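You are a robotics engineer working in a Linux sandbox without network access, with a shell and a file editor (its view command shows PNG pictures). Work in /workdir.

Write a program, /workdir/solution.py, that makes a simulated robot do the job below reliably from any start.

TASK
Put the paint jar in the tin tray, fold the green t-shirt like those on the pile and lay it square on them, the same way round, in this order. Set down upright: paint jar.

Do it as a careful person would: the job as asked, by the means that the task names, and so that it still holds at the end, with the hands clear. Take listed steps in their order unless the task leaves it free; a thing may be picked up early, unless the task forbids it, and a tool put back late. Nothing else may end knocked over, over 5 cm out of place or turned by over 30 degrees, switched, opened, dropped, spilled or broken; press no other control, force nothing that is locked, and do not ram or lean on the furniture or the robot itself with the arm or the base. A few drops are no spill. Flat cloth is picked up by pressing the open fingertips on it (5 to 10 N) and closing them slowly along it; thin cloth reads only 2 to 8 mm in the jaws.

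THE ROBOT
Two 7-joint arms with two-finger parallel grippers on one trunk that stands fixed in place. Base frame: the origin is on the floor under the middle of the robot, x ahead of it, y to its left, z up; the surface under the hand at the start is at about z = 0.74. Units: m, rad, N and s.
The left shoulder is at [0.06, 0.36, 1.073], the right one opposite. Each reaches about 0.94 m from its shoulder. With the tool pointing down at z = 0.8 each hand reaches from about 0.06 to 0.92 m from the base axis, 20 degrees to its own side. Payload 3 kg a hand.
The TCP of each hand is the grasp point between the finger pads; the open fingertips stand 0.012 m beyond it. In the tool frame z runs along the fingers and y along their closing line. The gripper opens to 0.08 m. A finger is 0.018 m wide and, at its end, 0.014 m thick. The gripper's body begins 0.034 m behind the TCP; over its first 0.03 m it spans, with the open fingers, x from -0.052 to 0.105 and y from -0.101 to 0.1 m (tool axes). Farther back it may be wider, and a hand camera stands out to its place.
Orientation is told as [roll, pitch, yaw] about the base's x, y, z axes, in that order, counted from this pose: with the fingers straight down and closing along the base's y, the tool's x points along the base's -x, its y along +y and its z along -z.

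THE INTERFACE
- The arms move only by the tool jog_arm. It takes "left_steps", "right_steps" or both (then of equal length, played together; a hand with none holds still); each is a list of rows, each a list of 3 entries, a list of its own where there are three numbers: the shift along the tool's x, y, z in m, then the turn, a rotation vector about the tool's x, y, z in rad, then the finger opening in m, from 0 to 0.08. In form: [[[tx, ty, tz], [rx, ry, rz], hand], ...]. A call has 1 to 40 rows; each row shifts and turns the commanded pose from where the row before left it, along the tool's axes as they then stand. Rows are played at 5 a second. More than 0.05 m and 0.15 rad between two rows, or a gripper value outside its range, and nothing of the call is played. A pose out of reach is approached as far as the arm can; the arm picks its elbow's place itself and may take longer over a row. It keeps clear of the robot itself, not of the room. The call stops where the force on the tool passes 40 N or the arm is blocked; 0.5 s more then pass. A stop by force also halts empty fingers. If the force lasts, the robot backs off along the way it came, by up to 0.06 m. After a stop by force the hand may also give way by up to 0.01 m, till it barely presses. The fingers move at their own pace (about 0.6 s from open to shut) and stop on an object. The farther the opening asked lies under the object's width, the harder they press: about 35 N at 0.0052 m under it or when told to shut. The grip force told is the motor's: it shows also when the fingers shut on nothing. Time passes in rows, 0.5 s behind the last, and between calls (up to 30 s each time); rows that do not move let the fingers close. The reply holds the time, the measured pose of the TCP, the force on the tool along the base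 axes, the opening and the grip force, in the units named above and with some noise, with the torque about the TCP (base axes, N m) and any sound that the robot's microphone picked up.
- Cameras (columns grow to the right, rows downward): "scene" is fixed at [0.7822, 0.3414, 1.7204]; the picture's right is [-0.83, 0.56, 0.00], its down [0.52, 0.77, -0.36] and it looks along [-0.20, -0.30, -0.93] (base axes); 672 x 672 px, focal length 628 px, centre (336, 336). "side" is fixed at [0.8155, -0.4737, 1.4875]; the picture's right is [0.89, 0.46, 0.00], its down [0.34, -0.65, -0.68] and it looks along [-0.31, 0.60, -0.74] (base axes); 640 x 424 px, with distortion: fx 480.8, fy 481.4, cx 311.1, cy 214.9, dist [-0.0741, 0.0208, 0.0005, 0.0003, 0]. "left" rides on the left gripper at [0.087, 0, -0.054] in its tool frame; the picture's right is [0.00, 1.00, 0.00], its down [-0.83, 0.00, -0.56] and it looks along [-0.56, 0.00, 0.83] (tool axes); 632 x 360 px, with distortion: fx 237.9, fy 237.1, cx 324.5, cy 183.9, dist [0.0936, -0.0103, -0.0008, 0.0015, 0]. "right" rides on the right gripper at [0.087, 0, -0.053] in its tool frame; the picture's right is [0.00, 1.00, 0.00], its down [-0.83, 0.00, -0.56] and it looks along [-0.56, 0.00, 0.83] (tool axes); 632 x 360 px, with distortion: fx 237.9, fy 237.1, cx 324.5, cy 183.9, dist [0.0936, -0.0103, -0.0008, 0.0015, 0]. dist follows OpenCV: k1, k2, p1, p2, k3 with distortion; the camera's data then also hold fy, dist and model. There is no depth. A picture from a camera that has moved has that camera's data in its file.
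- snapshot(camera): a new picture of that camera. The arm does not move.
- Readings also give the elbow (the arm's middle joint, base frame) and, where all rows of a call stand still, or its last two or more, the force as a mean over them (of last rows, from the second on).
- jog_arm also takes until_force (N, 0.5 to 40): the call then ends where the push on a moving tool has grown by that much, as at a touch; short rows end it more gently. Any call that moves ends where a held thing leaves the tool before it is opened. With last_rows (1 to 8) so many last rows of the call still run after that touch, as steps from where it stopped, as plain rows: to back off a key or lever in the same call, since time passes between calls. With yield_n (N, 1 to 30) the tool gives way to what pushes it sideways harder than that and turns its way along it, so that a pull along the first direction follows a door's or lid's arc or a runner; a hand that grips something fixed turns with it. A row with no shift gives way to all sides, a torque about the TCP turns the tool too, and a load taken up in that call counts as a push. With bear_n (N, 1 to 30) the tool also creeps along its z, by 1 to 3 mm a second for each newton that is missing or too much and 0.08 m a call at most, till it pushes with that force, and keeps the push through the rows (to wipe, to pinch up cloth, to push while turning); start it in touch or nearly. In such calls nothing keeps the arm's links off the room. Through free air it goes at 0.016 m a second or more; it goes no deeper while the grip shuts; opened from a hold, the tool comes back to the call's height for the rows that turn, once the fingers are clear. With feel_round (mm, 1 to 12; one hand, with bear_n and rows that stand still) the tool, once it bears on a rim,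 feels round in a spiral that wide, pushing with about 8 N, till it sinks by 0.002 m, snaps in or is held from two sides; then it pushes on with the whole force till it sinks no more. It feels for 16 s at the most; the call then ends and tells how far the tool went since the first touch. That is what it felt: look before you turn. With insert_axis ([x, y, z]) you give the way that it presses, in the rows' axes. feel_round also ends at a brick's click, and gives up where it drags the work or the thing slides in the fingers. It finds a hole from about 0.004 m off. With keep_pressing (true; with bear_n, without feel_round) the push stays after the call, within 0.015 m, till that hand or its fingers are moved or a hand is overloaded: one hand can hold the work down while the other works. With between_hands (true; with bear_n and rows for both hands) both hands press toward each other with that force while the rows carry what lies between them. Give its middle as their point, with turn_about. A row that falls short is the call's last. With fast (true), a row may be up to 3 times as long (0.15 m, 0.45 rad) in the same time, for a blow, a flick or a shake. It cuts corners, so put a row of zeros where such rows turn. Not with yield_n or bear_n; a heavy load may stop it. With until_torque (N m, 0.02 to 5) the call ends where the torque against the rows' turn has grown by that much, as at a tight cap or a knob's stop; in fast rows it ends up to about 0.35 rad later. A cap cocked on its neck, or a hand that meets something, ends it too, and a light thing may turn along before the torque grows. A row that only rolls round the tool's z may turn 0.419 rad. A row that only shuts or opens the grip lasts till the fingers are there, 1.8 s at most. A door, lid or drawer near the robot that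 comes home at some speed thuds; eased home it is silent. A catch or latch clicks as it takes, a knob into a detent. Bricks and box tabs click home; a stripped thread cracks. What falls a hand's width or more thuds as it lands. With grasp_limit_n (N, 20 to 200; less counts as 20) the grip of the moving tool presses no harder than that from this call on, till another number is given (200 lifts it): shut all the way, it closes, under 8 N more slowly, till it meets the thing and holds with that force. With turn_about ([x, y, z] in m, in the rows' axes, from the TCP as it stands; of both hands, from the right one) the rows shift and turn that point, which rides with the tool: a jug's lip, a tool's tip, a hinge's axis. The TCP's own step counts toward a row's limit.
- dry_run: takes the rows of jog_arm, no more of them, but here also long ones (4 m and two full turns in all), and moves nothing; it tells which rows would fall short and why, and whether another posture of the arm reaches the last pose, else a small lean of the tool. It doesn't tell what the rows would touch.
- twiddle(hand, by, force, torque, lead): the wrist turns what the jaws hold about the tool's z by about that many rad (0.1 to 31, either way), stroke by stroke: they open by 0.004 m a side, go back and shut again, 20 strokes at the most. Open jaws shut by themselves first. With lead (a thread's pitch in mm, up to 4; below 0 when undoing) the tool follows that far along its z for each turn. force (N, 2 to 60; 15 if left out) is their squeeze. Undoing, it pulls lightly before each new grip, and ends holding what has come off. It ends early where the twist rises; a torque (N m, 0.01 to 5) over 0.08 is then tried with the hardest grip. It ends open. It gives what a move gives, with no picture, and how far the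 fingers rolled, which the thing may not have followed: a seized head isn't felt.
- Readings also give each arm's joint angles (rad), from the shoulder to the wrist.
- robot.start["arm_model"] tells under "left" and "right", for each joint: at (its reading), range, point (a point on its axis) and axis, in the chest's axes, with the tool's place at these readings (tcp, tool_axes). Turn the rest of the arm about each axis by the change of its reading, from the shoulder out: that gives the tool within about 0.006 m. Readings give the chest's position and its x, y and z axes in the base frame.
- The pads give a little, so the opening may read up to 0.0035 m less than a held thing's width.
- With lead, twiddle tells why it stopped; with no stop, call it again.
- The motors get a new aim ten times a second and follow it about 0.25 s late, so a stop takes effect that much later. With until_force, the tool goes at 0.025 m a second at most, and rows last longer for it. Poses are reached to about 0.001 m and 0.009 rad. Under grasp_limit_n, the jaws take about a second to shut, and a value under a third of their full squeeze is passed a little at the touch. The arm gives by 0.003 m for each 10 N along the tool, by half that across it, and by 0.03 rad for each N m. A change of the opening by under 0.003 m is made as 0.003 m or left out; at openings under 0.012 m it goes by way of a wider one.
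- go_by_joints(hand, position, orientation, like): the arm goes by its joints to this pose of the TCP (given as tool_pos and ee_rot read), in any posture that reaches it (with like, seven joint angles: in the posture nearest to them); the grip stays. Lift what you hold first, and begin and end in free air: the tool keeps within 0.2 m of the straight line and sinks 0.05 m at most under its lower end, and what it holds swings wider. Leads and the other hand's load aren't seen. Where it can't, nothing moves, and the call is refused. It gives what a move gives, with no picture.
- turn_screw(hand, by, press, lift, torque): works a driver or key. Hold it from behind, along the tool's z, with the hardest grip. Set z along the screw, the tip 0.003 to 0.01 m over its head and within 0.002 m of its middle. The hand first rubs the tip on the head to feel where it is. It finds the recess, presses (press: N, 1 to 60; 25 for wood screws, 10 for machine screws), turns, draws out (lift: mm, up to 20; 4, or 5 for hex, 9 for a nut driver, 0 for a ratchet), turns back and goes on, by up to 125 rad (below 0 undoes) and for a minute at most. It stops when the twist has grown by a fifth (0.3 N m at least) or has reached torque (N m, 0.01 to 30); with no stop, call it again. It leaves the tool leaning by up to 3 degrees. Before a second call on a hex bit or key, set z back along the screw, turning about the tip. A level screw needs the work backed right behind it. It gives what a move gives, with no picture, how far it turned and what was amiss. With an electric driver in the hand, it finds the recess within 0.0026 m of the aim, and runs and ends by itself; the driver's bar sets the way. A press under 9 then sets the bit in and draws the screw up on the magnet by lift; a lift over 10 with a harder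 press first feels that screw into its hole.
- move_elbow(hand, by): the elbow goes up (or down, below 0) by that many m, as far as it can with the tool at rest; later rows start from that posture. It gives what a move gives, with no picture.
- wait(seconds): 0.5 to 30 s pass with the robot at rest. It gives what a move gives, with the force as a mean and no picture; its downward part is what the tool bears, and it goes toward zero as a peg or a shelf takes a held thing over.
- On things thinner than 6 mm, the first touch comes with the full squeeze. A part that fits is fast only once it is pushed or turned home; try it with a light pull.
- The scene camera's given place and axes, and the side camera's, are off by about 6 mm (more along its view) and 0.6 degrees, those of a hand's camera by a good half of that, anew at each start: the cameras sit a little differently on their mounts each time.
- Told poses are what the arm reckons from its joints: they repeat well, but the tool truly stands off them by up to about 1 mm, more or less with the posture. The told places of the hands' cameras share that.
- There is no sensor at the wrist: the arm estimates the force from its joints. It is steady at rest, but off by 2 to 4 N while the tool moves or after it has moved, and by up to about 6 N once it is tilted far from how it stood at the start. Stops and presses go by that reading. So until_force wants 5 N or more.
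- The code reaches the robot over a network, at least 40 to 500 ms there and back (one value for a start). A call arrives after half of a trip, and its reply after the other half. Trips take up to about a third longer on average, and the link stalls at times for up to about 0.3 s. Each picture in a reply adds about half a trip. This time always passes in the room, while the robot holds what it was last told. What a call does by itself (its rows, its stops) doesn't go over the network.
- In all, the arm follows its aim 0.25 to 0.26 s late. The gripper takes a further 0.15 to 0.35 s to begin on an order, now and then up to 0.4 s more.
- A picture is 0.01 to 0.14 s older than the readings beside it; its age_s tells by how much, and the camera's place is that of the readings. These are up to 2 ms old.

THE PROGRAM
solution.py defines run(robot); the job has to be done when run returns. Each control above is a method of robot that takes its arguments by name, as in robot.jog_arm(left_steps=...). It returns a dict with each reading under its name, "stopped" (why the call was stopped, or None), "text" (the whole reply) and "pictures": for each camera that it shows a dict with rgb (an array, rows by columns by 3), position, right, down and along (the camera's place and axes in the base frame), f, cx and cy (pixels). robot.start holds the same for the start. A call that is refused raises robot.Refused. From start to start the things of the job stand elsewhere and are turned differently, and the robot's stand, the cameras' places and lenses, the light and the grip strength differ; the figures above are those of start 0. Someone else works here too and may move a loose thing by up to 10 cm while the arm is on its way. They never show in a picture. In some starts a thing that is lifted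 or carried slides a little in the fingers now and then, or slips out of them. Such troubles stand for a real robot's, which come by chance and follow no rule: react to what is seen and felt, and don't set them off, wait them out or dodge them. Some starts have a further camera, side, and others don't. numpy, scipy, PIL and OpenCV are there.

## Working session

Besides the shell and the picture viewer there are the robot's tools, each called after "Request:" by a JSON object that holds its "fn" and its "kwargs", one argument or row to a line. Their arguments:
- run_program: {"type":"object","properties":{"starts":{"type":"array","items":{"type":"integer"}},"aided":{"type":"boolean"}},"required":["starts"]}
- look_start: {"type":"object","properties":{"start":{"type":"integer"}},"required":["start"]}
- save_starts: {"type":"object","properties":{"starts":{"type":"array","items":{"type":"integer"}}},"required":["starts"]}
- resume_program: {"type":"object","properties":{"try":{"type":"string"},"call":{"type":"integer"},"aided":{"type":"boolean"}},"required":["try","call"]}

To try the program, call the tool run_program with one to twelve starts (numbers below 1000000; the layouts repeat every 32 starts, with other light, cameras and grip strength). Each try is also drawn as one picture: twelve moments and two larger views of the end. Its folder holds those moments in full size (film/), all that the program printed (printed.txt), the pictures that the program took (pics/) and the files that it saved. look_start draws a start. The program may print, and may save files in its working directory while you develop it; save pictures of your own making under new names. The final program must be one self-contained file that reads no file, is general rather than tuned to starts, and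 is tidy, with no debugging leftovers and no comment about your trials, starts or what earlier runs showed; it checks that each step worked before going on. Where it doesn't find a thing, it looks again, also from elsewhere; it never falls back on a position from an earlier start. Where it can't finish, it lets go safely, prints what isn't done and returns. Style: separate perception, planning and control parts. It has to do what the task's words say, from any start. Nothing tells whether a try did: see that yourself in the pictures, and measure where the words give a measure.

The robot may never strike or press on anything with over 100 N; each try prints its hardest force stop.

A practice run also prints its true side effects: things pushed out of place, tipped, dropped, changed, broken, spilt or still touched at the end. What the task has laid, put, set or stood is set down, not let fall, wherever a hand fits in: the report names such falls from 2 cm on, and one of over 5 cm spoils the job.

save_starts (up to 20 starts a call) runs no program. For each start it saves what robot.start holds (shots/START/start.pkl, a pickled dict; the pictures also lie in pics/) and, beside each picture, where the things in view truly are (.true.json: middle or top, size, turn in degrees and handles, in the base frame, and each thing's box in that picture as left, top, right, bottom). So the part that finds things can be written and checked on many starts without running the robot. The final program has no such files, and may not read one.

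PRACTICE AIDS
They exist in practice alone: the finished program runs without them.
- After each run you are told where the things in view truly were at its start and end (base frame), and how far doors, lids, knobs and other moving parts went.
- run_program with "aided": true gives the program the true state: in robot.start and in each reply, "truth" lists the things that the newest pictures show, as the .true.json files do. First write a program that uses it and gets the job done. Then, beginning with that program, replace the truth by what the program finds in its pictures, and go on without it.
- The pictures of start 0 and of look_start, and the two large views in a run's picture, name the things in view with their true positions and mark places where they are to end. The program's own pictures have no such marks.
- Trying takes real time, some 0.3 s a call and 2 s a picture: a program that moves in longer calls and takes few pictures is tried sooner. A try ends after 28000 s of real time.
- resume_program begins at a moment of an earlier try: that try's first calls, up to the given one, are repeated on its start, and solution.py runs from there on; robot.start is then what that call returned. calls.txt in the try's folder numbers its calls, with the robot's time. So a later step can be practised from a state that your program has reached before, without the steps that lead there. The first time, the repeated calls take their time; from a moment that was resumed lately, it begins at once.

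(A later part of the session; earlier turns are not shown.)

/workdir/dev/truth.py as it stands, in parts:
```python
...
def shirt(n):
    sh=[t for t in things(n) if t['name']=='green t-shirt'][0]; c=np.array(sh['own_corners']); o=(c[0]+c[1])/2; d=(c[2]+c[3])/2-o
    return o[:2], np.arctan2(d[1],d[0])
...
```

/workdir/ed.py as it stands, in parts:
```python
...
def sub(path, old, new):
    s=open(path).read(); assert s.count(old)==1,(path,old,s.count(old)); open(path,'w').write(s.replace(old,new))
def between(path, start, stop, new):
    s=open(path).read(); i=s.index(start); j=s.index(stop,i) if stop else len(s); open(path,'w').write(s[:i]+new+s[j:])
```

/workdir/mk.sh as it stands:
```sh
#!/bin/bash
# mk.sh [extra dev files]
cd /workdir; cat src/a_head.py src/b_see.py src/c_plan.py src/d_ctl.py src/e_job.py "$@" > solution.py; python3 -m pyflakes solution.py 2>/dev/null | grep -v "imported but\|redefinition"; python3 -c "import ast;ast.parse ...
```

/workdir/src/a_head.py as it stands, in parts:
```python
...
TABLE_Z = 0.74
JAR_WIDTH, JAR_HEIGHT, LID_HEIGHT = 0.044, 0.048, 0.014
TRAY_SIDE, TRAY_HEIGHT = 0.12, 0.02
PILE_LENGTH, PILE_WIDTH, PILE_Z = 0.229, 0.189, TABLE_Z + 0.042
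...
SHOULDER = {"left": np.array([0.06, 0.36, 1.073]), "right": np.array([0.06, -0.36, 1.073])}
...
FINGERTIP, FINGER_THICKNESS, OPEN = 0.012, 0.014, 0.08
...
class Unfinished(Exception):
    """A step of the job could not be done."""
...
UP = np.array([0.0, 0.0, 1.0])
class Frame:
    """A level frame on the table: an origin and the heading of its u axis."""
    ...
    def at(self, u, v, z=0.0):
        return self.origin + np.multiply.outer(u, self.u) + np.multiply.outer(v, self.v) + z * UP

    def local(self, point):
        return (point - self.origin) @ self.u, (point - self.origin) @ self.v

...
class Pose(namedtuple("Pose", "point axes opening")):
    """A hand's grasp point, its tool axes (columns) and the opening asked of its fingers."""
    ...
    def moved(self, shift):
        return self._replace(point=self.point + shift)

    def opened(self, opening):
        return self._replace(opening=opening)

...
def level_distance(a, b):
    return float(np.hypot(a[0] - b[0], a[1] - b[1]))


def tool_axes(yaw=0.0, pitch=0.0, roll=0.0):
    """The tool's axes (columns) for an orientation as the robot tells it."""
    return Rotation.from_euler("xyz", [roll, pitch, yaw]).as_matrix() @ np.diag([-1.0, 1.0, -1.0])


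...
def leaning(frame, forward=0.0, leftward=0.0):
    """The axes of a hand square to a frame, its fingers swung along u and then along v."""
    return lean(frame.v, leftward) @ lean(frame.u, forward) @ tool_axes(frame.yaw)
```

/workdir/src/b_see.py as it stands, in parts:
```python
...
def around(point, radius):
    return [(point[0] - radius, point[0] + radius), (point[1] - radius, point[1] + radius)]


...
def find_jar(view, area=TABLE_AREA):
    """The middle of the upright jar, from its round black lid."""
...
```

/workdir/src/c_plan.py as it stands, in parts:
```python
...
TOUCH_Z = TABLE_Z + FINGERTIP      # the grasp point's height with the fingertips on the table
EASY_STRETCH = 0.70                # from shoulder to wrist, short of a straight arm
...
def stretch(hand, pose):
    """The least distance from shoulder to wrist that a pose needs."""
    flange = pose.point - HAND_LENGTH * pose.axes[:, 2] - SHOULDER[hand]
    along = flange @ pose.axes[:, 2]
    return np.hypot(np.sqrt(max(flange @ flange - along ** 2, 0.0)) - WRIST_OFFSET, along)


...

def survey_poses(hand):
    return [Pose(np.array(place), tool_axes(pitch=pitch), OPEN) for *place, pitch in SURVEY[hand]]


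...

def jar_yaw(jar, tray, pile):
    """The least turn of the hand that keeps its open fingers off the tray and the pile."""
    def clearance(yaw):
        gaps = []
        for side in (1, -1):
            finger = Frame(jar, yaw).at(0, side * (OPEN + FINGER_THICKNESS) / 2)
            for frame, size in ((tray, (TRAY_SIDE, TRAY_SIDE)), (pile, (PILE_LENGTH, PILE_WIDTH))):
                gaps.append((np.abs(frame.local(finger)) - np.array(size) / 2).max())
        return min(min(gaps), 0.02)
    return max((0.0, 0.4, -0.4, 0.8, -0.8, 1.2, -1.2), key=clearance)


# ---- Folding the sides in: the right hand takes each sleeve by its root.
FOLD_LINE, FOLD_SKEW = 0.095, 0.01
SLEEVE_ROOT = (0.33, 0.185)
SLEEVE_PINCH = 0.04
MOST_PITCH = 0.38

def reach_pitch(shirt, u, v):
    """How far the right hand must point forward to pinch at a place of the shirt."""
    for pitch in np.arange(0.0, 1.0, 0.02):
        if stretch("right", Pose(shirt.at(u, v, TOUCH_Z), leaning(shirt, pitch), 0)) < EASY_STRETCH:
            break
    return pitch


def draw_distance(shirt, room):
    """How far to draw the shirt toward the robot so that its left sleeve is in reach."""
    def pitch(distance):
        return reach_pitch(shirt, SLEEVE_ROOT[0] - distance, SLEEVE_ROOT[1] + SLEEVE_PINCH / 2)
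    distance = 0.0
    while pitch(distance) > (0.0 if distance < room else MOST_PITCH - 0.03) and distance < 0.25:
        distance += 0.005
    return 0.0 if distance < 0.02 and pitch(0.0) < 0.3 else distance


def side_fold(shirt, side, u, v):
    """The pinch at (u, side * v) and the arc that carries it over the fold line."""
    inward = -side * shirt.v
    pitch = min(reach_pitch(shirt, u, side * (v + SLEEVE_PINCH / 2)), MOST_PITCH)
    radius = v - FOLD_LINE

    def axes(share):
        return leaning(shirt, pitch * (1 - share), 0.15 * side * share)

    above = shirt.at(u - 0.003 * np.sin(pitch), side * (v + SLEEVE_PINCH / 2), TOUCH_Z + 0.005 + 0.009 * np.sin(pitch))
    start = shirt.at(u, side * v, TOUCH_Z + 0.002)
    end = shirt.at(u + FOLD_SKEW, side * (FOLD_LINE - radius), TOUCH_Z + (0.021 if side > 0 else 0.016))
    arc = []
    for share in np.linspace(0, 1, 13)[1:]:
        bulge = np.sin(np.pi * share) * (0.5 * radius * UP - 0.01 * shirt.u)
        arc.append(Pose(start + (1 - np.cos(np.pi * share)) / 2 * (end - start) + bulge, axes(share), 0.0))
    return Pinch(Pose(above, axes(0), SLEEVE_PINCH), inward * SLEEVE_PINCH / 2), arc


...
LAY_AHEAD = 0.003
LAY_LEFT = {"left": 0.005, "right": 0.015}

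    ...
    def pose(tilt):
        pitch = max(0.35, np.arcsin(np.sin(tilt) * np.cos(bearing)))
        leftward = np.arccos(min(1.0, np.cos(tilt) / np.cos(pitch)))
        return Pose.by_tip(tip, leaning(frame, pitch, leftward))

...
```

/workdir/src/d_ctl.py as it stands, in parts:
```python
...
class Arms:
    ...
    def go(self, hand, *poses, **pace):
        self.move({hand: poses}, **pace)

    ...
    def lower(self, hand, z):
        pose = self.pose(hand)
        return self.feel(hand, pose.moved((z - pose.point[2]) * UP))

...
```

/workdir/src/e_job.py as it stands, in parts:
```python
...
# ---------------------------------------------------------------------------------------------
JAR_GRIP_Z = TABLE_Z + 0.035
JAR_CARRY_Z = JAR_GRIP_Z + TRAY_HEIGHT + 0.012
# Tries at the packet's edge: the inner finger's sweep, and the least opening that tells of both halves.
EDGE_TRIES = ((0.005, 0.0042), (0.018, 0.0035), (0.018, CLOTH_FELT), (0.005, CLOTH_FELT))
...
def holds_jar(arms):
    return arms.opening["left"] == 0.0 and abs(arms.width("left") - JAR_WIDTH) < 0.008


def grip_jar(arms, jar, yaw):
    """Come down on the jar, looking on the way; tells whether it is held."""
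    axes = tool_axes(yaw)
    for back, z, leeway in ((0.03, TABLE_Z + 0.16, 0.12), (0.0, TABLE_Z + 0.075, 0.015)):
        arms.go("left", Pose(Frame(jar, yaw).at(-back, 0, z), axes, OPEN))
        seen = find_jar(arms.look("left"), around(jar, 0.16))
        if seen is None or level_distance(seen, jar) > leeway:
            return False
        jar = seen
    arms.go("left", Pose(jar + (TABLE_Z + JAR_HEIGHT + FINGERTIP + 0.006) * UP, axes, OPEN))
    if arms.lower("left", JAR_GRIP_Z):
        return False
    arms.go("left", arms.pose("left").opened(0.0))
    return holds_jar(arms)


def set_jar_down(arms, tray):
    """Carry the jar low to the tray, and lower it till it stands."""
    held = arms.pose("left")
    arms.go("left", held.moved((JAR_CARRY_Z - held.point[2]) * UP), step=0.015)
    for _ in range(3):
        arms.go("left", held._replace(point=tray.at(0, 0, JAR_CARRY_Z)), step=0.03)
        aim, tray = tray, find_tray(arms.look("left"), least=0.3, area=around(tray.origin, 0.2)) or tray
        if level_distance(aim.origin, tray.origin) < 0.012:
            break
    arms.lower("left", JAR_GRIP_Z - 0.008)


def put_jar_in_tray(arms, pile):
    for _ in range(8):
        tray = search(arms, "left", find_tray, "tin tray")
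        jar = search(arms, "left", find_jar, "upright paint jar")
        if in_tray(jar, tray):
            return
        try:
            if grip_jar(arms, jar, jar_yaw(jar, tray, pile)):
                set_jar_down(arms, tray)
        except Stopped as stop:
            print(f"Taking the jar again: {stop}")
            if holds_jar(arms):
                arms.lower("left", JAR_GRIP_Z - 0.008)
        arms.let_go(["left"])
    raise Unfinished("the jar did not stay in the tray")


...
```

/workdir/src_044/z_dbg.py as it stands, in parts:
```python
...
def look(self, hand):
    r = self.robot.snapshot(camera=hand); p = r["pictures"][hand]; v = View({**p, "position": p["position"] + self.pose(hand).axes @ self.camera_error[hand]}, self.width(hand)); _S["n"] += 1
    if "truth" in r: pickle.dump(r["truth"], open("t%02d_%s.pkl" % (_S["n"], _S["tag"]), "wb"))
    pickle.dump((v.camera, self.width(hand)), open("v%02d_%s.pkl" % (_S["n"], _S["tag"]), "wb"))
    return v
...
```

```bash
cd /workdir; cat > /tmp/e5.py <<'EOF'
exec(open('/workdir/ed.py').read())
sub(C, 'LAY_LEFT = {"left": 0.005, "right": 0.015}', 'LAY_LEFT = {"left": 0.003, "right": 0.015}')
between(C, "def reach_pitch(", "def draw_distance(", "")
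sub(C, "def survey_poses(", '''def reach_pitch(hand, frame, point):
    """How far a hand that is square to a frame must point forward to reach a point."""
    for pitch in np.arange(0.0, 1.0, 0.02):
        if stretch(hand, Pose(point, leaning(frame, pitch), 0)) < EASY_STRETCH:
            break
    return pitch


def within_reach(hand, pose):
    """The pose, drawn toward the shoulder till the arm reaches it."""
    inward = (SHOULDER[hand] - pose.point) * (1, 1, 0)
    for share in np.arange(0.0, 0.5, 0.005):
        if stretch(hand, pose.moved(share * inward)) < EASY_STRETCH:
            break
    return pose.moved(share * inward)


def survey_poses(''')
sub(C, "return reach_pitch(shirt, SLEEVE_ROOT[0] - distance, SLEEVE_ROOT[1] + SLEEVE_PINCH / 2)",
       'return reach_pitch("right", shirt, shirt.at(SLEEVE_ROOT[0] - distance, SLEEVE_ROOT[1] + SLEEVE_PINCH / 2, TOUCH_Z))')
sub(C, "min(reach_pitch(shirt, u, side * (v + SLEEVE_PINCH / 2)), MOST_PITCH)",
       'min(reach_pitch("right", shirt, shirt.at(u, side * (v + SLEEVE_PINCH / 2), TOUCH_Z)), MOST_PITCH)')
between(C, "def jar_yaw(", "# ---- Folding the sides in", '''# ---- The jar: the left hand takes it by its lid and carries it low.
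JAR_GRIP_Z = TABLE_Z + 0.035
JAR_CARRY_Z = JAR_GRIP_Z + TRAY_HEIGHT + 0.012
JAR_MOST_PITCH = 0.5


def jar_attitude(jar, tray, pile):
    """The least turn of the hand that keeps its open fingers off the tray and the pile, and the
    least forward pitch with which it reaches both the jar and the tray."""
    def clearance(yaw):
        gaps = []
        for side in (1, -1):
            finger = Frame(jar, yaw).at(0, side * (OPEN + FINGER_THICKNESS) / 2)
            for frame, size in ((tray, (TRAY_SIDE, TRAY_SIDE)), (pile, (PILE_LENGTH, PILE_WIDTH))):
                gaps.append((np.abs(frame.local(finger)) - np.array(size) / 2).max())
        return min(min(gaps), 0.02)

    def pitch(yaw):
        return max(reach_pitch("left", Frame(place, yaw), place + JAR_GRIP_Z * UP) for place in (jar, tray.origin))

    best = max((0.0, 0.4, -0.4, 0.8, -0.8, 1.2, -1.2), key=lambda yaw: clearance(yaw) - 0.05 * pitch(yaw))
    return best, min(pitch(best), JAR_MOST_PITCH)


''')
sub(E, '''JAR_GRIP_Z = TABLE_Z + 0.035
JAR_CARRY_Z = JAR_GRIP_Z + TRAY_HEIGHT + 0.012
''', '')
between(E, "def grip_jar(", "def set_jar_down(", '''def grip_jar(arms, jar, yaw, pitch):
    """Come down on the jar, looking on the way; tells whether it is held."""
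    for back, z, leeway in ((0.03, TABLE_Z + 0.16, 0.015), (0.0, TABLE_Z + 0.075, 0.015)):
        arms.go("left", within_reach("left", Pose(Frame(jar, yaw).at(-back, 0, z), tool_axes(yaw), OPEN)))
        seen = find_jar(arms.look("left"), around(jar, 0.16))
        if seen is None or level_distance(seen, jar) > leeway:
            return False
        jar = seen
    arms.go("left", Pose(jar + (TABLE_Z + JAR_HEIGHT + FINGERTIP + 0.006) * UP, tool_axes(yaw, -pitch), OPEN))
    if arms.lower("left", JAR_GRIP_Z):
        return False
    arms.go("left", arms.pose("left").opened(0.0))
    return holds_jar(arms)


'''.replace("0.16, 0.015)", "0.16, 0.03)"))
sub(E, "grip_jar(arms, jar, jar_yaw(jar, tray, pile))", "grip_jar(arms, jar, *jar_attitude(jar, tray, pile))")
EOF
python3 /tmp/e5.py; python3 - <<'EOF'
exec(open('/workdir/src/a_head.py').read()+open('/workdir/src/c_plan.py').read())
print(np.allclose(tool_axes(0.3,-0.4), leaning(Frame((0,0),0.3),0.4)))
pile=Frame((0.516,0.228),0.15)
for jar,tray in (((0.857,0.127),(0.82,0.343)),((0.787,0.154),(0.82,0.343)),((0.88,0.08),(0.82,0.343)),((0.715,0.168),(0.859,0.34)),((0.7,0.25),(0.75,0.35))):
    print(jar,tray,jar_attitude(np.array([*jar,0]),Frame(tray,0.5),pile))
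EOF
sed -n 1,30p runs/045_start20/calls.txt | tr '\n' ';'
cat > dev/t.py <<'EOF'
STAGES = False
def bring_in_reach(arms): raise Unfinished("jar test over")
EOF
./mk.sh src/z_dbg.py dev/t.py
```

```text
True
(0.857, 0.127) (0.82, 0.343) (-0.4, np.float64(0.28))
(0.787, 0.154) (0.82, 0.343) (0.0, np.float64(0.0))
(0.88, 0.08) (0.82, 0.343) (-0.4, 0.5)
(0.715, 0.168) (0.859, 0.34) (0.0, np.float64(0.1))
(0.7, 0.25) (0.75, 0.35) (0.4, np.float64(0.0))
1 1.3 s jog_arm;2 1.4 s snapshot;3 1.9 s snapshot;4 2.3 s snapshot;5 5.0 s jog_arm;6 5.1 s snapshot;7 6.7 s jog_arm;8 6.8 s snapshot;9 7.8 s jog_arm;10 9.9 s jog_arm;11 11.9 s jog_arm;12 13.3 s jog_arm;13 16.4 s jog_arm;14 18.9 s jog_arm;15 19.0 s snapshot;16 19.4 s snapshot;17 22.4 s jog_arm;18 22.6 s snapshot;19 24.1 s jog_arm;20 24.3 s snapshot;21 26.5 s jog_arm;22 28.9 s jog_arm;23 29.1 s snapshot;24 29.5 s snapshot;25 32.7 s jog_arm;26 32.9 s snapshot;27 34.0 s jog_arm;28 34.9 s jog_arm;29 35.8 s jog_arm;30 36.7 s jog_arm;
```

Request:
{"fn": "resume_program", "kwargs": {
  "try": "045_start20",
  "call": 22,
  "aided": true
}}

```text
start 20: the program ran to its end; ended at 55 s after 20 calls; force stops 0; side effects: none; picture: runs/046_start20/film.png
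truly, at the start (base frame, m): paint jar middle [0.787, 0.154, 0.764], turned 171.0 degrees; tin tray top [0.82, 0.343, 0.744], turned -57.0 degrees; green t-shirt middle [0.605, -0.183, 0.742], its own corners (two of the hem, then the upper outer ends) [[0.379, -0.357, 0.742], [0.368, -0.025, 0.742], [0.711, 0.073, 0.743], [0.729, -0.431, 0.743]], the middle of its top edge [0.808, -0.176, 0.742], 100% lying open; folded green t-shirt middle [0.516, 0.228, 0.771], turned -81.0 degrees; folded green t-shirt middle [0.518, 0.226, 0.75], turned -83.0 degrees; tin tray middle [0.82, 0.343, 0.75], turned -57.0 degrees
truly, at the end (base frame, m): paint jar middle [0.818, 0.339, 0.768], turned 171.0 degrees; tin tray top [0.82, 0.343, 0.744], turned -57.0 degrees; green t-shirt middle [0.605, -0.183, 0.742], its own corners (two of the hem, then the upper outer ends) [[0.379, -0.357, 0.742], [0.368, -0.025, 0.742], [0.711, 0.073, 0.743], [0.729, -0.431, 0.743]], the middle of its top edge [0.808, -0.176, 0.742], 100% lying open; folded green t-shirt middle [0.516, 0.228, 0.771], turned -81.0 degrees; folded green t-shirt middle [0.518, 0.226, 0.75], turned -83.0 degrees
Not done: the shirt folded and on the pile (jar test over).
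[0. 0. 0.] [0. 0. 0.]
```

```bash
cd /workdir; d=$(ls -d runs/* | tail -1); echo $d; cut -c1-150 $d/log.txt | head -30
cat > dev/t.py <<'EOF'
STAGES = False
def bring_in_reach(arms): raise Unfinished("jar test over")
_att = jar_attitude
def jar_attitude(*a): return _att(*a)[0], 0.5
_reach = within_reach
def within_reach(hand, pose): return pose.moved(np.array([-0.08, 0.02, 0]))
EOF
./mk.sh src/z_dbg.py dev/t.py
```

```text
runs/046_start20
  29.8 start          n1   gap 0.002 l [0.52  0.28  1.161] w0.0800 F[ 1 -1  1] r [ 0.58 -0.17  1.16] w0.0800 F[ 1 -1  0] el 0.35 q 0.1 0.1 0.0 1.5 | 0
  33.8 grip_jar       n10  gap 0.003 l [0.812 0.132 0.901] w0.0800 F[ 0 -1  2] el 0.28 q 0.2 0.1 -0.1 1.2 | 
  35.1 grip_jar       n2   gap 0.001 l [0.812 0.138 0.815] w0.0800 F[ 0 -2  0] el 0.28 q 0.2 0.1 -0.1 1.1 | 
  36.7 grip_jar       n3   gap 0.001 l [0.86  0.124 0.806] w0.0800 F[ 0 -3  0] el 0.27 q 0.3 0.0 -0.2 0.7 | 
  38.8 grip_jar       n7  {'until_force': 7} gap 0.001 l [0.86  0.124 0.774] w0.0800 F[ 0 -1  0] el 0.27 q 0.3 0.0 -0.2 0.7 | 
  40.8 grip_jar       n1   gap 0.000 l [0.86  0.124 0.774] w0.0430 F[ 0 -1  0] el 0.27 q 0.3 0.0 -0.2 0.7 | 
== grip_jar 
  42.0 set_jar_down   n3   gap 0.000 l [0.86  0.124 0.807] w0.0430 F[0 0 0] el 0.27 q 0.3 0.0 -0.2 0.7 | 
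  44.3 set_jar_down   n8   gap 0.001 l [0.821 0.34  0.807] w0.0430 F[ 0 -1 -1] el 0.36 q -0.0 0.1 -0.1 0.4 | 
  46.9 set_jar_down   n8  {'until_force': 7} gap 0.012 l [0.821 0.34  0.779] w0.0430 F[0 0 0] el 0.36 q -0.0 0.1 -0.1 0.4 | stopped in row 8 (left han
== set_jar_down 
  49.6 put_jar_in_tray n9   gap 0.001 l [0.82  0.341 0.899] w0.0681 F[0 0 1] el 0.36 q -0.0 0.1 -0.1 0.6 | 
  52.1 put_jar_in_tray n9   gap 0.002 l [0.521 0.28  1.16 ] w0.0800 F[ 1 -2  0] el 0.35 q -0.0 0.2 0.1 1.5 | 
== put_jar_in_tray 
  54.5 start          n5   gap 0.001 l [0.52  0.28  1.161] w0.0800 F[ 1 -2  0] r [ 0.58 -0.17  1.16] w0.0800 F[ 1  1 -1] el 0.35 q -0.0 0.2 0.1 1.5 | 
```

Request:
{"fn": "run_program", "kwargs": {
  "starts": [20,1,19,26],
  "aided": true
}}

```text
start 20: the program ran to its end; ended at 24 s after 20 calls; force stops 0; side effects: none; picture: runs/047_start20/film.png
truly, at the start (base frame, m): paint jar middle [0.787, 0.154, 0.764], turned 171.0 degrees; tin tray top [0.82, 0.343, 0.744], turned -57.0 degrees; green t-shirt middle [0.605, -0.183, 0.742], its own corners (two of the hem, then the upper outer ends) [[0.379, -0.357, 0.742], [0.368, -0.025, 0.742], [0.711, 0.073, 0.743], [0.729, -0.431, 0.743]], the middle of its top edge [0.808, -0.176, 0.742], 100% lying open; folded green t-shirt middle [0.516, 0.228, 0.771], turned -81.0 degrees; folded green t-shirt middle [0.518, 0.226, 0.75], turned -83.0 degrees; tin tray middle [0.82, 0.343, 0.75], turned -57.0 degrees
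truly, at the end (base frame, m): paint jar middle [0.819, 0.318, 0.768], turned 170.0 degrees; tin tray top [0.82, 0.343, 0.744], turned -57.0 degrees; green t-shirt middle [0.605, -0.183, 0.742], its own corners (two of the hem, then the upper outer ends) [[0.379, -0.357, 0.742], [0.368, -0.025, 0.742], [0.711, 0.073, 0.743], [0.729, -0.431, 0.743]], the middle of its top edge [0.808, -0.176, 0.742], 100% lying open; folded green t-shirt middle [0.516, 0.228, 0.771], turned -81.0 degrees; folded green t-shirt middle [0.518, 0.226, 0.75], turned -83.0 degrees
Not done: the shirt folded and on the pile (jar test over).
[0. 0. 0.] [0. 0. 0.]

start 1: the program ran to its end; ended at 25 s after 20 calls; force stops 0; side effects: none; picture: runs/047_start1/film.png
truly, at the start (base frame, m): paint jar middle [0.612, 0.181, 0.764], turned -23.0 degrees; tin tray top [0.837, 0.258, 0.744], turned -104.0 degrees; green t-shirt middle [0.628, -0.182, 0.742], its own corners (two of the hem, then the upper outer ends) [[0.427, -0.384, 0.742], [0.372, -0.056, 0.742], [0.7, 0.086, 0.743], [0.783, -0.412, 0.743]], the middle of its top edge [0.828, -0.149, 0.742], 100% lying open; folded green t-shirt middle [0.538, 0.379, 0.771], turned -89.0 degrees; folded green t-shirt middle [0.537, 0.37, 0.75], turned -92.0 degrees; tin tray middle [0.837, 0.258, 0.75], turned -104.0 degrees
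truly, at the end (base frame, m): paint jar middle [0.838, 0.254, 0.768], turned -24.0 degrees; tin tray top [0.837, 0.258, 0.744], turned -104.0 degrees; green t-shirt middle [0.628, -0.182, 0.742], its own corners (two of the hem, then the upper outer ends) [[0.427, -0.384, 0.742], [0.372, -0.056, 0.742], [0.7, 0.086, 0.743], [0.783, -0.412, 0.743]], the middle of its top edge [0.828, -0.149, 0.742], 100% lying open; folded green t-shirt middle [0.538, 0.379, 0.771], turned -89.0 degrees; folded green t-shirt middle [0.537, 0.37, 0.75], turned -92.0 degrees
Not done: the shirt folded and on the pile (jar test over).
[0. 0. 0.] [0. 0. 0.]

start 19: the program ran to its end; ended at 25 s after 20 calls; force stops 0; side effects: none; picture: runs/047_start19/film.png
truly, at the start (base frame, m): paint jar middle [0.795, 0.205, 0.764], turned -115.0 degrees; tin tray top [0.767, 0.369, 0.744], turned -86.0 degrees; green t-shirt middle [0.633, -0.155, 0.742], its own corners (two of the hem, then the upper outer ends) [[0.475, -0.393, 0.742], [0.357, -0.081, 0.742], [0.651, 0.122, 0.743], [0.829, -0.351, 0.743]], the middle of its top edge [0.822, -0.083, 0.742], 100% lying open; folded green t-shirt middle [0.486, 0.224, 0.771], turned -84.0 degrees; folded green t-shirt middle [0.488, 0.219, 0.75], turned -87.0 degrees; tin tray middle [0.767, 0.369, 0.75], turned -86.0 degrees
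truly, at the end (base frame, m): paint jar middle [0.769, 0.37, 0.768], turned -116.0 degrees; tin tray top [0.767, 0.369, 0.744], turned -86.0 degrees; green t-shirt middle [0.633, -0.155, 0.742], its own corners (two of the hem, then the upper outer ends) [[0.475, -0.393, 0.742], [0.357, -0.081, 0.742], [0.651, 0.122, 0.743], [0.829, -0.351, 0.743]], the middle of its top edge [0.822, -0.083, 0.742], 100% lying open; folded green t-shirt middle [0.486, 0.224, 0.771], turned -84.0 degrees; folded green t-shirt middle [0.488, 0.219, 0.75], turned -87.0 degrees
Not done: the shirt folded and on the pile (jar test over).
[0. 0. 0.] [0. 0. 0.]

start 26: the program ran to its end; ended at 44 s after 31 calls; force stops 0; side effects: none; picture: runs/047_start26/film.png
truly, at the start (base frame, m): paint jar middle [0.741, 0.125, 0.764], turned 115.0 degrees; tin tray top [0.786, 0.355, 0.744], turned -85.0 degrees; green t-shirt middle [0.622, -0.169, 0.742], its own corners (two of the hem, then the upper outer ends) [[0.374, -0.31, 0.742], [0.409, 0.021, 0.742], [0.763, 0.07, 0.743], [0.71, -0.432, 0.743]], the middle of its top edge [0.824, -0.19, 0.742], 100% lying open; folded green t-shirt middle [0.482, 0.374, 0.771], turned -99.0 degrees; folded green t-shirt middle [0.479, 0.36, 0.75], turned -101.0 degrees; tin tray middle [0.786, 0.355, 0.75], turned -85.0 degrees
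truly, at the end (base frame, m): paint jar middle [0.788, 0.359, 0.768], turned 115.0 degrees; tin tray top [0.786, 0.355, 0.744], turned -85.0 degrees; green t-shirt middle [0.622, -0.169, 0.742], its own corners (two of the hem, then the upper outer ends) [[0.374, -0.31, 0.742], [0.409, 0.021, 0.742], [0.763, 0.07, 0.743], [0.71, -0.432, 0.743]], the middle of its top edge [0.824, -0.19, 0.742], 100% lying open; folded green t-shirt middle [0.482, 0.374, 0.771], turned -99.0 degrees; folded green t-shirt middle [0.479, 0.36, 0.75], turned -101.0 degrees
Not done: the shirt folded and on the pile (jar test over).
[0. 0. 0.] [0. 0. 0.]
```

```bash
cd /workdir; for s in 20 1 26; do cut -c1-150 runs/047_start$s/log.txt | grep -v "^==" | tail -n +5; echo; done
```

```text
  10.2 grip_jar       n7  {'until_force': 7} gap 0.001 l [0.791 0.153 0.775] w0.0800 F[-1  0 -1] el 0.25 q 0.4 -0.2 -0.3 0.1 | 
  12.3 grip_jar       n1   gap 0.000 l [0.791 0.153 0.776] w0.0430 F[-1 -1 -1] el 0.25 q 0.4 -0.2 -0.3 0.1 | 
  13.6 set_jar_down   n3   gap 0.001 l [0.79  0.153 0.807] w0.0430 F[ 0 -1 -1] el 0.26 q 0.4 -0.2 -0.3 0.1 | 
  15.6 set_jar_down   n7   gap 0.002 l [0.821 0.341 0.807] w0.0439 F[ 0 -1  0] el 0.37 q -0.1 0.1 -0.3 0.1 | 
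  16.5 set_jar_down   n9  {'until_force': 7} gap 0.040 l [0.821 0.341 0.807] w0.0000 F[-1  0  3] el 0.37 q -0.1 0.1 -0.3 0.1 | stopped in row 1 (left 
  19.1 put_jar_in_tray n8   gap 0.001 l [0.821 0.34  0.899] w0.0251 F[0 0 1] el 0.37 q -0.1 0.1 -0.2 0.3 | 
  21.8 put_jar_in_tray n9   gap 0.002 l [0.519 0.281 1.16 ] w0.0800 F[ 0 -2  0] el 0.34 q -0.1 0.2 0.1 1.5 | 
  24.2 start          n5   gap 0.001 l [0.519 0.281 1.16 ] w0.0800 F[ 0 -2  0] r [ 0.579 -0.17   1.16 ] w0.0800 F[1 0 0] el 0.34 q -0.1 0.2 0.1 1.5 | 

   9.5 grip_jar       n7  {'until_force': 7} gap 0.001 l [0.612 0.18  0.775] w0.0800 F[0 2 0] el 0.20 q 0.8 -0.5 -0.4 -0.3 | 
  11.4 grip_jar       n1   gap 0.000 l [0.612 0.18  0.775] w0.0432 F[0 2 0] el 0.20 q 0.8 -0.5 -0.4 -0.3 | 
  12.6 set_jar_down   n3   gap 0.000 l [0.612 0.181 0.807] w0.0432 F[-1  2 -3] el 0.22 q 0.8 -0.5 -0.4 -0.2 | 
  14.8 set_jar_down   n8   gap 0.001 l [0.838 0.255 0.807] w0.0432 F[-2  2 -2] el 0.34 q 0.0 0.1 -0.5 0.2 | 
  17.3 set_jar_down   n9  {'until_force': 7} gap 0.013 l [0.839 0.254 0.779] w0.0432 F[ 1  2 -1] el 0.34 q 0.1 0.1 -0.5 0.2 | stopped in row 9 (left h
  20.1 put_jar_in_tray n9   gap 0.002 l [0.838 0.256 0.899] w0.0680 F[-3  3 -2] el 0.35 q 0.0 0.1 -0.4 0.3 | 
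  22.8 put_jar_in_tray n10  gap 0.002 l [0.519 0.28  1.16 ] w0.0800 F[ 0  1 -2] el 0.34 q -0.2 0.3 0.1 1.5 | 
  24.9 start          n5   gap 0.001 l [0.519 0.28  1.16 ] w0.0800 F[ 0  2 -2] r [ 0.58 -0.17  1.16] w0.0800 F[ 2 -1  2] el 0.34 q -0.2 0.3 0.1 1.5 | 

  10.1 grip_jar       n7  {'until_force': 7} gap 0.001 l [0.74  0.129 0.776] w0.0799 F[ 0  0 -1] el 0.23 q 0.5 -0.2 -0.3 0.0 | 
  11.8 grip_jar       n1   gap 0.000 l [0.74  0.129 0.776] w0.0000 F[ 0  0 -1] el 0.23 q 0.5 -0.2 -0.3 0.0 | 
  14.8 put_jar_in_tray n9   gap 0.001 l [0.74 0.13 0.9 ] w0.0252 F[ 2 -1 -1] el 0.26 q 0.5 -0.2 -0.3 0.2 | 
  17.3 put_jar_in_tray n9   gap 0.002 l [0.52  0.28  1.161] w0.0799 F[ 0  0 -1] el 0.36 q 0.3 -0.1 0.0 1.5 | 
  21.0 grip_jar       n8   gap 0.004 l [0.699 0.16  0.899] w0.0799 F[-1  0 -2] el 0.29 q 0.3 -0.0 0.0 0.9 | 
  23.2 grip_jar       n3   gap 0.002 l [0.732 0.157 0.815] w0.0799 F[-1  2 -2] el 0.28 q 0.3 -0.0 0.0 0.8 | 
  24.9 grip_jar       n4   gap 0.001 l [0.813 0.138 0.806] w0.0799 F[ 1  0 -1] el 0.24 q 0.4 -0.2 -0.1 0.2 | 
  27.0 grip_jar       n7  {'until_force': 7} gap 0.001 l [0.813 0.138 0.775] w0.0799 F[ 0 -2  0] el 0.24 q 0.4 -0.2 -0.1 0.2 | 
  28.9 grip_jar       n1   gap 0.000 l [0.813 0.138 0.776] w0.0433 F[ 0 -2  0] el 0.24 q 0.5 -0.2 -0.1 0.2 | 
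  30.2 set_jar_down   n3   gap 0.000 l [0.813 0.138 0.807] w0.0433 F[ 2  1 -1] el 0.24 q 0.5 -0.2 -0.1 0.2 | 
  33.2 set_jar_down   n8   gap 0.001 l [0.785 0.36  0.807] w0.0433 F[0 0 0] el 0.37 q -0.0 0.0 -0.1 0.0 | 
  35.7 set_jar_down   n8  {'until_force': 7} gap 0.012 l [0.786 0.36  0.779] w0.0433 F[2 0 0] el 0.37 q -0.0 0.0 -0.1 -0.0 | stopped in row 8 (left ha
  38.7 put_jar_in_tray n9   gap 0.001 l [0.785 0.361 0.9  ] w0.0681 F[0 0 0] el 0.37 q -0.1 0.1 -0.1 0.2 | 
  41.3 put_jar_in_tray n9   gap 0.002 l [0.521 0.281 1.161] w0.0799 F[-2  0  0] el 0.35 q -0.0 0.2 0.1 1.5 | 
  43.6 start          n5   gap 0.000 l [0.521 0.281 1.161] w0.0799 F[-2  1  0] r [ 0.58 -0.17  1.16] w0.0799 F[ 0  1 -1] el 0.35 q -0.0 0.2 0.1 1.5 | 
```

```bash
cd /workdir; sed -i 's/^def grip_jar(arms, jar, yaw, pitch):/&/' src/e_job.py; echo "STAGES = False" > dev/t.py; ./mk.sh; cp -r src src_048; grep -n "open(\|pickle\|truth" solution.py
```

```text
(no output)
```

Request:
{"fn": "run_program", "kwargs": {
  "starts": [320,321,322,323,324,325,326,327,328,329,330,331]
}}

```text
start 320: the program ran to its end; ended at 158 s after 91 calls; force stops 0; side effects: none; picture: runs/048_start320/film.png
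truly, at the start (base frame, m): paint jar middle [0.762, 0.22, 0.764], turned -107.0 degrees; tin tray top [0.775, 0.363, 0.744], turned -75.0 degrees; green t-shirt middle [0.687, -0.167, 0.742], its own corners (two of the hem, then the upper outer ends) [[0.455, -0.332, 0.742], [0.456, 0.001, 0.742], [0.803, 0.085, 0.743], [0.801, -0.42, 0.743]], the middle of its top edge [0.89, -0.168, 0.742], 100% lying open; folded green t-shirt middle [0.506, 0.278, 0.771], turned -92.0 degrees; folded green t-shirt middle [0.504, 0.267, 0.75], turned -94.0 degrees; tin tray middle [0.775, 0.363, 0.75], turned -75.0 degrees
truly, at the end (base frame, m): paint jar middle [0.773, 0.362, 0.768], turned -107.0 degrees; tin tray top [0.775, 0.363, 0.744], turned -75.0 degrees; green t-shirt middle [0.494, 0.275, 0.794], its own corners (two of the hem, then the upper outer ends) [[0.592, 0.319, 0.783], [0.579, 0.199, 0.787], [0.536, 0.248, 0.786], [0.479, 0.239, 0.782]], the middle of its top edge [0.604, 0.282, 0.785], 27% lying open; folded green t-shirt middle [0.506, 0.278, 0.771], turned -92.0 degrees; folded green t-shirt middle [0.504, 0.267, 0.75], turned -94.0 degrees

start 321: the program ran to its end; ended at 154 s after 86 calls; force stops 0; side effects: none; picture: runs/048_start321/film.png
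truly, at the start (base frame, m): paint jar middle [0.612, 0.181, 0.764], turned -23.0 degrees; tin tray top [0.837, 0.258, 0.744], turned -104.0 degrees; green t-shirt middle [0.628, -0.182, 0.742], its own corners (two of the hem, then the upper outer ends) [[0.427, -0.384, 0.742], [0.372, -0.056, 0.742], [0.7, 0.086, 0.743], [0.782, -0.412, 0.743]], the middle of its top edge [0.828, -0.149, 0.742], 100% lying open; folded green t-shirt middle [0.538, 0.379, 0.771], turned -89.0 degrees; folded green t-shirt middle [0.537, 0.37, 0.75], turned -92.0 degrees; tin tray middle [0.837, 0.258, 0.75], turned -104.0 degrees
truly, at the end (base frame, m): paint jar middle [0.838, 0.257, 0.768], turned -23.0 degrees; tin tray top [0.837, 0.258, 0.744], turned -104.0 degrees; green t-shirt middle [0.532, 0.381, 0.794], its own corners (two of the hem, then the upper outer ends) [[0.648, 0.471, 0.773], [0.615, 0.284, 0.787], [0.551, 0.427, 0.797], [0.552, 0.339, 0.783]], the middle of its top edge [0.635, 0.39, 0.789], 28% lying open; folded green t-shirt middle [0.538, 0.379, 0.771], turned -89.0 degrees; folded green t-shirt middle [0.537, 0.37, 0.75], turned -92.0 degrees

start 322: the program ran to its end; ended at 169 s after 97 calls; force stops 0; side effects: none; picture: runs/048_start322/film.png
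truly, at the start (base frame, m): paint jar middle [0.718, 0.163, 0.764], turned 61.0 degrees; tin tray top [0.758, 0.363, 0.744], turned -104.0 degrees; green t-shirt middle [0.644, -0.183, 0.742], its own corners (two of the hem, then the upper outer ends) [[0.411, -0.347, 0.742], [0.414, -0.014, 0.742], [0.762, 0.068, 0.743], [0.756, -0.437, 0.743]], the middle of its top edge [0.847, -0.185, 0.742], 100% lying open; folded green t-shirt middle [0.522, 0.376, 0.771], turned -82.0 degrees; folded green t-shirt middle [0.524, 0.373, 0.75], turned -84.0 degrees; tin tray middle [0.758, 0.363, 0.75], turned -104.0 degrees
truly, at the end (base frame, m): paint jar middle [0.761, 0.364, 0.768], turned 61.0 degrees; tin tray top [0.758, 0.363, 0.744], turned -104.0 degrees; green t-shirt middle [0.517, 0.378, 0.793], its own corners (two of the hem, then the upper outer ends) [[0.613, 0.453, 0.783], [0.619, 0.313, 0.788], [0.538, 0.422, 0.794], [0.54, 0.337, 0.783]], the middle of its top edge [0.622, 0.396, 0.789], 27% lying open; folded green t-shirt middle [0.522, 0.376, 0.771], turned -82.0 degrees; folded green t-shirt middle [0.524, 0.373, 0.75], turned -84.0 degrees

start 323: the program ran to its end; ended at 185 s after 120 calls; force stops 0; side effects: none; picture: runs/048_start323/film.png
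truly, at the start (base frame, m): paint jar middle [0.785, 0.201, 0.764], turned 78.0 degrees; tin tray top [0.752, 0.381, 0.744], turned -112.0 degrees; green t-shirt middle [0.645, -0.192, 0.742], its own corners (two of the hem, then the upper outer ends) [[0.434, -0.384, 0.742], [0.396, -0.054, 0.742], [0.73, 0.072, 0.743], [0.788, -0.43, 0.743]], the middle of its top edge [0.847, -0.169, 0.742], 100% lying open; folded green t-shirt middle [0.517, 0.344, 0.771], turned -99.0 degrees; folded green t-shirt middle [0.514, 0.331, 0.75], turned -102.0 degrees; tin tray middle [0.752, 0.381, 0.75], turned -112.0 degrees
truly, at the end (base frame, m): paint jar middle [0.752, 0.38, 0.768], turned 81.0 degrees; tin tray top [0.752, 0.381, 0.744], turned -112.0 degrees; green t-shirt middle [0.506, 0.364, 0.795], its own corners (two of the hem, then the upper outer ends) [[0.563, 0.345, 0.783], [0.588, 0.285, 0.787], [0.541, 0.403, 0.805], [0.503, 0.388, 0.783]], the middle of its top edge [0.612, 0.344, 0.783], 26% lying open; folded green t-shirt middle [0.518, 0.344, 0.771], turned -99.0 degrees; folded green t-shirt middle [0.514, 0.331, 0.75], turned -102.0 degrees
Taking the jar again: stopped in row 3 (left hand): the held thing left the tool; the commanded pose is now the measured one

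start 324: the program ran to its end; ended at 167 s after 96 calls; force stops 0; side effects: none; picture: runs/048_start324/film.png
truly, at the start (base frame, m): paint jar middle [0.697, 0.277, 0.764], turned -109.0 degrees; tin tray top [0.767, 0.484, 0.744], turned -104.0 degrees; green t-shirt middle [0.614, -0.089, 0.742], its own corners (two of the hem, then the upper outer ends) [[0.4, -0.278, 0.742], [0.367, 0.054, 0.742], [0.704, 0.173, 0.743], [0.753, -0.329, 0.743]], the middle of its top edge [0.816, -0.07, 0.742], 100% lying open; folded green t-shirt middle [0.498, 0.408, 0.771], turned -90.0 degrees; folded green t-shirt middle [0.496, 0.399, 0.75], turned -93.0 degrees; tin tray middle [0.767, 0.484, 0.75], turned -104.0 degrees
truly, at the end (base frame, m): paint jar middle [0.77, 0.482, 0.768], turned -109.0 degrees; tin tray top [0.767, 0.484, 0.744], turned -104.0 degrees; green t-shirt middle [0.486, 0.404, 0.794], its own corners (two of the hem, then the upper outer ends) [[0.593, 0.467, 0.783], [0.579, 0.327, 0.788], [0.505, 0.395, 0.791], [0.509, 0.355, 0.783]], the middle of its top edge [0.595, 0.416, 0.787], 27% lying open; folded green t-shirt middle [0.498, 0.408, 0.771], turned -90.0 degrees; folded green t-shirt middle [0.496, 0.399, 0.75], turned -93.0 degrees; tin tray middle [0.767, 0.484, 0.75], turned -104.0 degrees

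start 325: the program ran to its end; ended at 176 s after 100 calls; force stops 0; side effects: none; picture: runs/048_start325/film.png
truly, at the start (base frame, m): paint jar middle [0.752, 0.16, 0.764], turned 116.0 degrees; tin tray top [0.812, 0.373, 0.744], turned -120.0 degrees; green t-shirt middle [0.717, -0.141, 0.742], its own corners (two of the hem, then the upper outer ends) [[0.47, -0.282, 0.742], [0.504, 0.049, 0.742], [0.857, 0.099, 0.743], [0.805, -0.403, 0.743]], the middle of its top edge [0.919, -0.161, 0.742], 100% lying open; folded green t-shirt middle [0.568, 0.3, 0.771], turned -79.0 degrees; folded green t-shirt middle [0.57, 0.298, 0.75], turned -81.0 degrees; tin tray middle [0.812, 0.373, 0.75], turned -120.0 degrees
truly, at the end (base frame, m): paint jar middle [0.812, 0.377, 0.768], turned 117.0 degrees; tin tray top [0.812, 0.373, 0.744], turned -120.0 degrees; green t-shirt middle [0.556, 0.296, 0.793], its own corners (two of the hem, then the upper outer ends) [[0.645, 0.359, 0.783], [0.664, 0.245, 0.788], [0.571, 0.339, 0.794], [0.577, 0.244, 0.783]], the middle of its top edge [0.662, 0.327, 0.789], 26% lying open; folded green t-shirt middle [0.568, 0.3, 0.771], turned -79.0 degrees; folded green t-shirt middle [0.57, 0.298, 0.75], turned -81.0 degrees; tin tray middle [0.812, 0.373, 0.75], turned -120.0 degrees

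start 326: the program ran to its end; ended at 146 s after 87 calls; force stops 0; side effects: none; picture: runs/048_start326/film.png
truly, at the start (base frame, m): paint jar middle [0.791, 0.128, 0.764], turned 72.0 degrees; tin tray top [0.811, 0.346, 0.744], turned -66.0 degrees; green t-shirt middle [0.639, -0.169, 0.742], its own corners (two of the hem, then the upper outer ends) [[0.447, -0.38, 0.742], [0.378, -0.054, 0.742], [0.699, 0.102, 0.743], [0.803, -0.392, 0.743]], the middle of its top edge [0.837, -0.127, 0.742], 100% lying open; folded green t-shirt middle [0.528, 0.242, 0.771], turned -99.0 degrees; folded green t-shirt middle [0.524, 0.229, 0.75], turned -102.0 degrees; tin tray middle [0.811, 0.346, 0.75], turned -66.0 degrees
truly, at the end (base frame, m): paint jar middle [0.811, 0.351, 0.768], turned 72.0 degrees; tin tray top [0.811, 0.346, 0.744], turned -66.0 degrees; green t-shirt middle [0.514, 0.246, 0.794], its own corners (two of the hem, then the upper outer ends) [[0.618, 0.273, 0.783], [0.588, 0.16, 0.787], [0.536, 0.221, 0.789], [0.512, 0.196, 0.783]], the middle of its top edge [0.622, 0.235, 0.787], 26% lying open; folded green t-shirt middle [0.528, 0.242, 0.771], turned -99.0 degrees; folded green t-shirt middle [0.524, 0.229, 0.75], turned -102.0 degrees

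start 327: the program ran to its end; ended at 178 s after 97 calls; force stops 0; side effects: none; picture: runs/048_start327/film.png
truly, at the start (base frame, m): paint jar middle [0.613, 0.112, 0.764], turned 14.0 degrees; tin tray top [0.773, 0.364, 0.744], turned -80.0 degrees; green t-shirt middle [0.693, -0.156, 0.742], its own corners (two of the hem, then the upper outer ends) [[0.466, -0.328, 0.742], [0.458, 0.005, 0.742], [0.802, 0.099, 0.743], [0.814, -0.405, 0.743]], the middle of its top edge [0.896, -0.151, 0.742], 100% lying open; folded green t-shirt middle [0.51, 0.316, 0.771], turned -83.0 degrees; folded green t-shirt middle [0.512, 0.312, 0.75], turned -86.0 degrees; tin tray middle [0.773, 0.364, 0.75], turned -80.0 degrees
truly, at the end (base frame, m): paint jar middle [0.769, 0.364, 0.768], turned 14.0 degrees; tin tray top [0.773, 0.364, 0.744], turned -80.0 degrees; green t-shirt middle [0.504, 0.313, 0.793], its own corners (two of the hem, then the upper outer ends) [[0.606, 0.396, 0.783], [0.597, 0.242, 0.787], [0.527, 0.353, 0.792], [0.526, 0.274, 0.783]], the middle of its top edge [0.61, 0.335, 0.789], 27% lying open; folded green t-shirt middle [0.51, 0.316, 0.771], turned -83.0 degrees; folded green t-shirt middle [0.512, 0.312, 0.75], turned -86.0 degrees

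start 328: the program ran to its end; ended at 163 s after 88 calls; force stops 0; side effects: none; picture: runs/048_start328/film.png
truly, at the start (base frame, m): paint jar middle [0.715, 0.158, 0.764], turned -130.0 degrees; tin tray top [0.783, 0.348, 0.744], turned -92.0 degrees; green t-shirt middle [0.632, -0.173, 0.742], its own corners (two of the hem, then the upper outer ends) [[0.435, -0.379, 0.742], [0.374, -0.052, 0.742], [0.698, 0.096, 0.743], [0.791, -0.4, 0.743]], the middle of its top edge [0.831, -0.136, 0.742], 100% lying open; folded green t-shirt middle [0.523, 0.34, 0.771], turned -72.0 degrees; folded green t-shirt middle [0.526, 0.335, 0.75], turned -75.0 degrees
truly, at the end (base frame, m): paint jar middle [0.783, 0.349, 0.768], turned -131.0 degrees; tin tray top [0.783, 0.348, 0.744], turned -92.0 degrees; green t-shirt middle [0.518, 0.332, 0.794], its own corners (two of the hem, then the upper outer ends) [[0.607, 0.39, 0.783], [0.625, 0.299, 0.788], [0.557, 0.317, 0.787], [0.547, 0.354, 0.782]], the middle of its top edge [0.621, 0.37, 0.785], 27% lying open; folded green t-shirt middle [0.523, 0.34, 0.771], turned -72.0 degrees; folded green t-shirt middle [0.526, 0.335, 0.75], turned -75.0 degrees

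start 329: the program ran to its end; ended at 206 s after 94 calls; force stops 0; side effects: none; picture: runs/048_start329/film.png
truly, at the start (base frame, m): paint jar middle [0.743, 0.203, 0.764], turned -86.0 degrees; tin tray top [0.742, 0.406, 0.744], turned -95.0 degrees; green t-shirt middle [0.558, -0.112, 0.742], its own corners (two of the hem, then the upper outer ends) [[0.35, -0.308, 0.742], [0.307, 0.022, 0.742], [0.639, 0.153, 0.743], [0.705, -0.347, 0.743]], the middle of its top edge [0.759, -0.086, 0.742], 100% lying open; folded green t-shirt middle [0.484, 0.356, 0.771], turned -79.0 degrees; folded green t-shirt middle [0.487, 0.354, 0.75], turned -82.0 degrees; tin tray middle [0.742, 0.406, 0.75], turned -95.0 degrees
truly, at the end (base frame, m): paint jar middle [0.744, 0.407, 0.768], turned -86.0 degrees; tin tray top [0.742, 0.406, 0.744], turned -95.0 degrees; green t-shirt middle [0.479, 0.352, 0.792], its own corners (two of the hem, then the upper outer ends) [[0.565, 0.428, 0.783], [0.59, 0.341, 0.785], [0.524, 0.317, 0.791], [0.5, 0.334, 0.783]], the middle of its top edge [0.59, 0.377, 0.784], 29% lying open; folded green t-shirt middle [0.484, 0.356, 0.771], turned -79.0 degrees; folded green t-shirt middle [0.487, 0.354, 0.75], turned -82.0 degrees; tin tray middle [0.742, 0.406, 0.75], turned -95.0 degrees

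start 330: the program ran to its end; ended at 157 s after 93 calls; force stops 0; side effects: none; picture: runs/048_start330/film.png
truly, at the start (base frame, m): paint jar middle [0.675, 0.203, 0.764], turned -158.0 degrees; tin tray top [0.774, 0.399, 0.744], turned -118.0 degrees; green t-shirt middle [0.597, -0.113, 0.742], its own corners (two of the hem, then the upper outer ends) [[0.418, -0.335, 0.742], [0.329, -0.014, 0.742], [0.641, 0.16, 0.743], [0.775, -0.326, 0.743]], the middle of its top edge [0.792, -0.06, 0.742], 100% lying open; folded green t-shirt middle [0.481, 0.356, 0.771], turned -107.0 degrees; folded green t-shirt middle [0.477, 0.349, 0.75], turned -110.0 degrees; tin tray middle [0.774, 0.399, 0.75], turned -118.0 degrees
truly, at the end (base frame, m): paint jar middle [0.775, 0.397, 0.768], turned -158.0 degrees; tin tray top [0.774, 0.399, 0.744], turned -118.0 degrees; green t-shirt middle [0.469, 0.361, 0.794], its own corners (two of the hem, then the upper outer ends) [[0.586, 0.395, 0.783], [0.537, 0.262, 0.787], [0.507, 0.389, 0.796], [0.449, 0.376, 0.783]], the middle of its top edge [0.575, 0.339, 0.786], 27% lying open; folded green t-shirt middle [0.481, 0.356, 0.771], turned -107.0 degrees; folded green t-shirt middle [0.477, 0.349, 0.75], turned -110.0 degrees

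start 331: the program ran to its end; ended at 183 s after 104 calls; force stops 0; side effects: none; picture: runs/048_start331/film.png
truly, at the start (base frame, m): paint jar middle [0.64, 0.182, 0.764], turned 101.0 degrees; tin tray top [0.83, 0.35, 0.744], turned -85.0 degrees; green t-shirt middle [0.701, -0.177, 0.742], its own corners (two of the hem, then the upper outer ends) [[0.46, -0.329, 0.742], [0.48, 0.003, 0.742], [0.83, 0.069, 0.743], [0.801, -0.435, 0.743]], the middle of its top edge [0.904, -0.188, 0.742], 100% lying open; folded green t-shirt middle [0.567, 0.358, 0.771], turned -99.0 degrees; folded green t-shirt middle [0.564, 0.345, 0.75], turned -102.0 degrees; tin tray middle [0.83, 0.35, 0.75], turned -85.0 degrees
truly, at the end (base frame, m): paint jar middle [0.832, 0.346, 0.768], turned 102.0 degrees; tin tray top [0.83, 0.35, 0.744], turned -85.0 degrees; green t-shirt middle [0.563, 0.36, 0.794], its own corners (two of the hem, then the upper outer ends) [[0.679, 0.402, 0.783], [0.642, 0.269, 0.785], [0.597, 0.417, 0.795], [0.58, 0.298, 0.783]], the middle of its top edge [0.671, 0.358, 0.786], 26% lying open; folded green t-shirt middle [0.567, 0.358, 0.771], turned -99.0 degrees; folded green t-shirt middle [0.564, 0.345, 0.75], turned -102.0 degrees
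```

```bash
cd /workdir; python3 fv.py last
```

```text
   320 print off u   0 v   2 yaw   3 | beyond pile: near  -1 far   7 right   8 left   2
   321 print off u  -3 v   5 yaw  -2 | beyond pile: near  -1 far   4 right  15 left  13
   322 print off u   2 v   1 yaw   0 | beyond pile: near  -0 far  10 right  -0 left  10
   323 print off u  -3 v   5 yaw  -1 | beyond pile: near  -1 far   0 right  -4 left  23
   324 print off u   2 v  -1 yaw   2 | beyond pile: near  -0 far   4 right   9 left   6
   325 print off u  -2 v   2 yaw   0 | beyond pile: near  -0 far   3 right   5 left   3
   326 print off u  -2 v   4 yaw   4 | beyond pile: near  -1 far  -1 right  -1 left   4
   327 print off u   0 v  -1 yaw   0 | beyond pile: near  -1 far  10 right  11 left   9
   328 print off u   5 v  -2 yaw   1 | beyond pile: near  -1 far   7 right   5 left   0
   329 print off u   5 v   2 yaw   8 | beyond pile: near  -1 far  10 right  12 left  13
   330 print off u  -1 v   2 yaw   5 | beyond pile: near   2 far   1 right   9 left   9
   331 print off u   9 v   8 yaw   3 | beyond pile: near  -0 far   6 right   6 left   9
```

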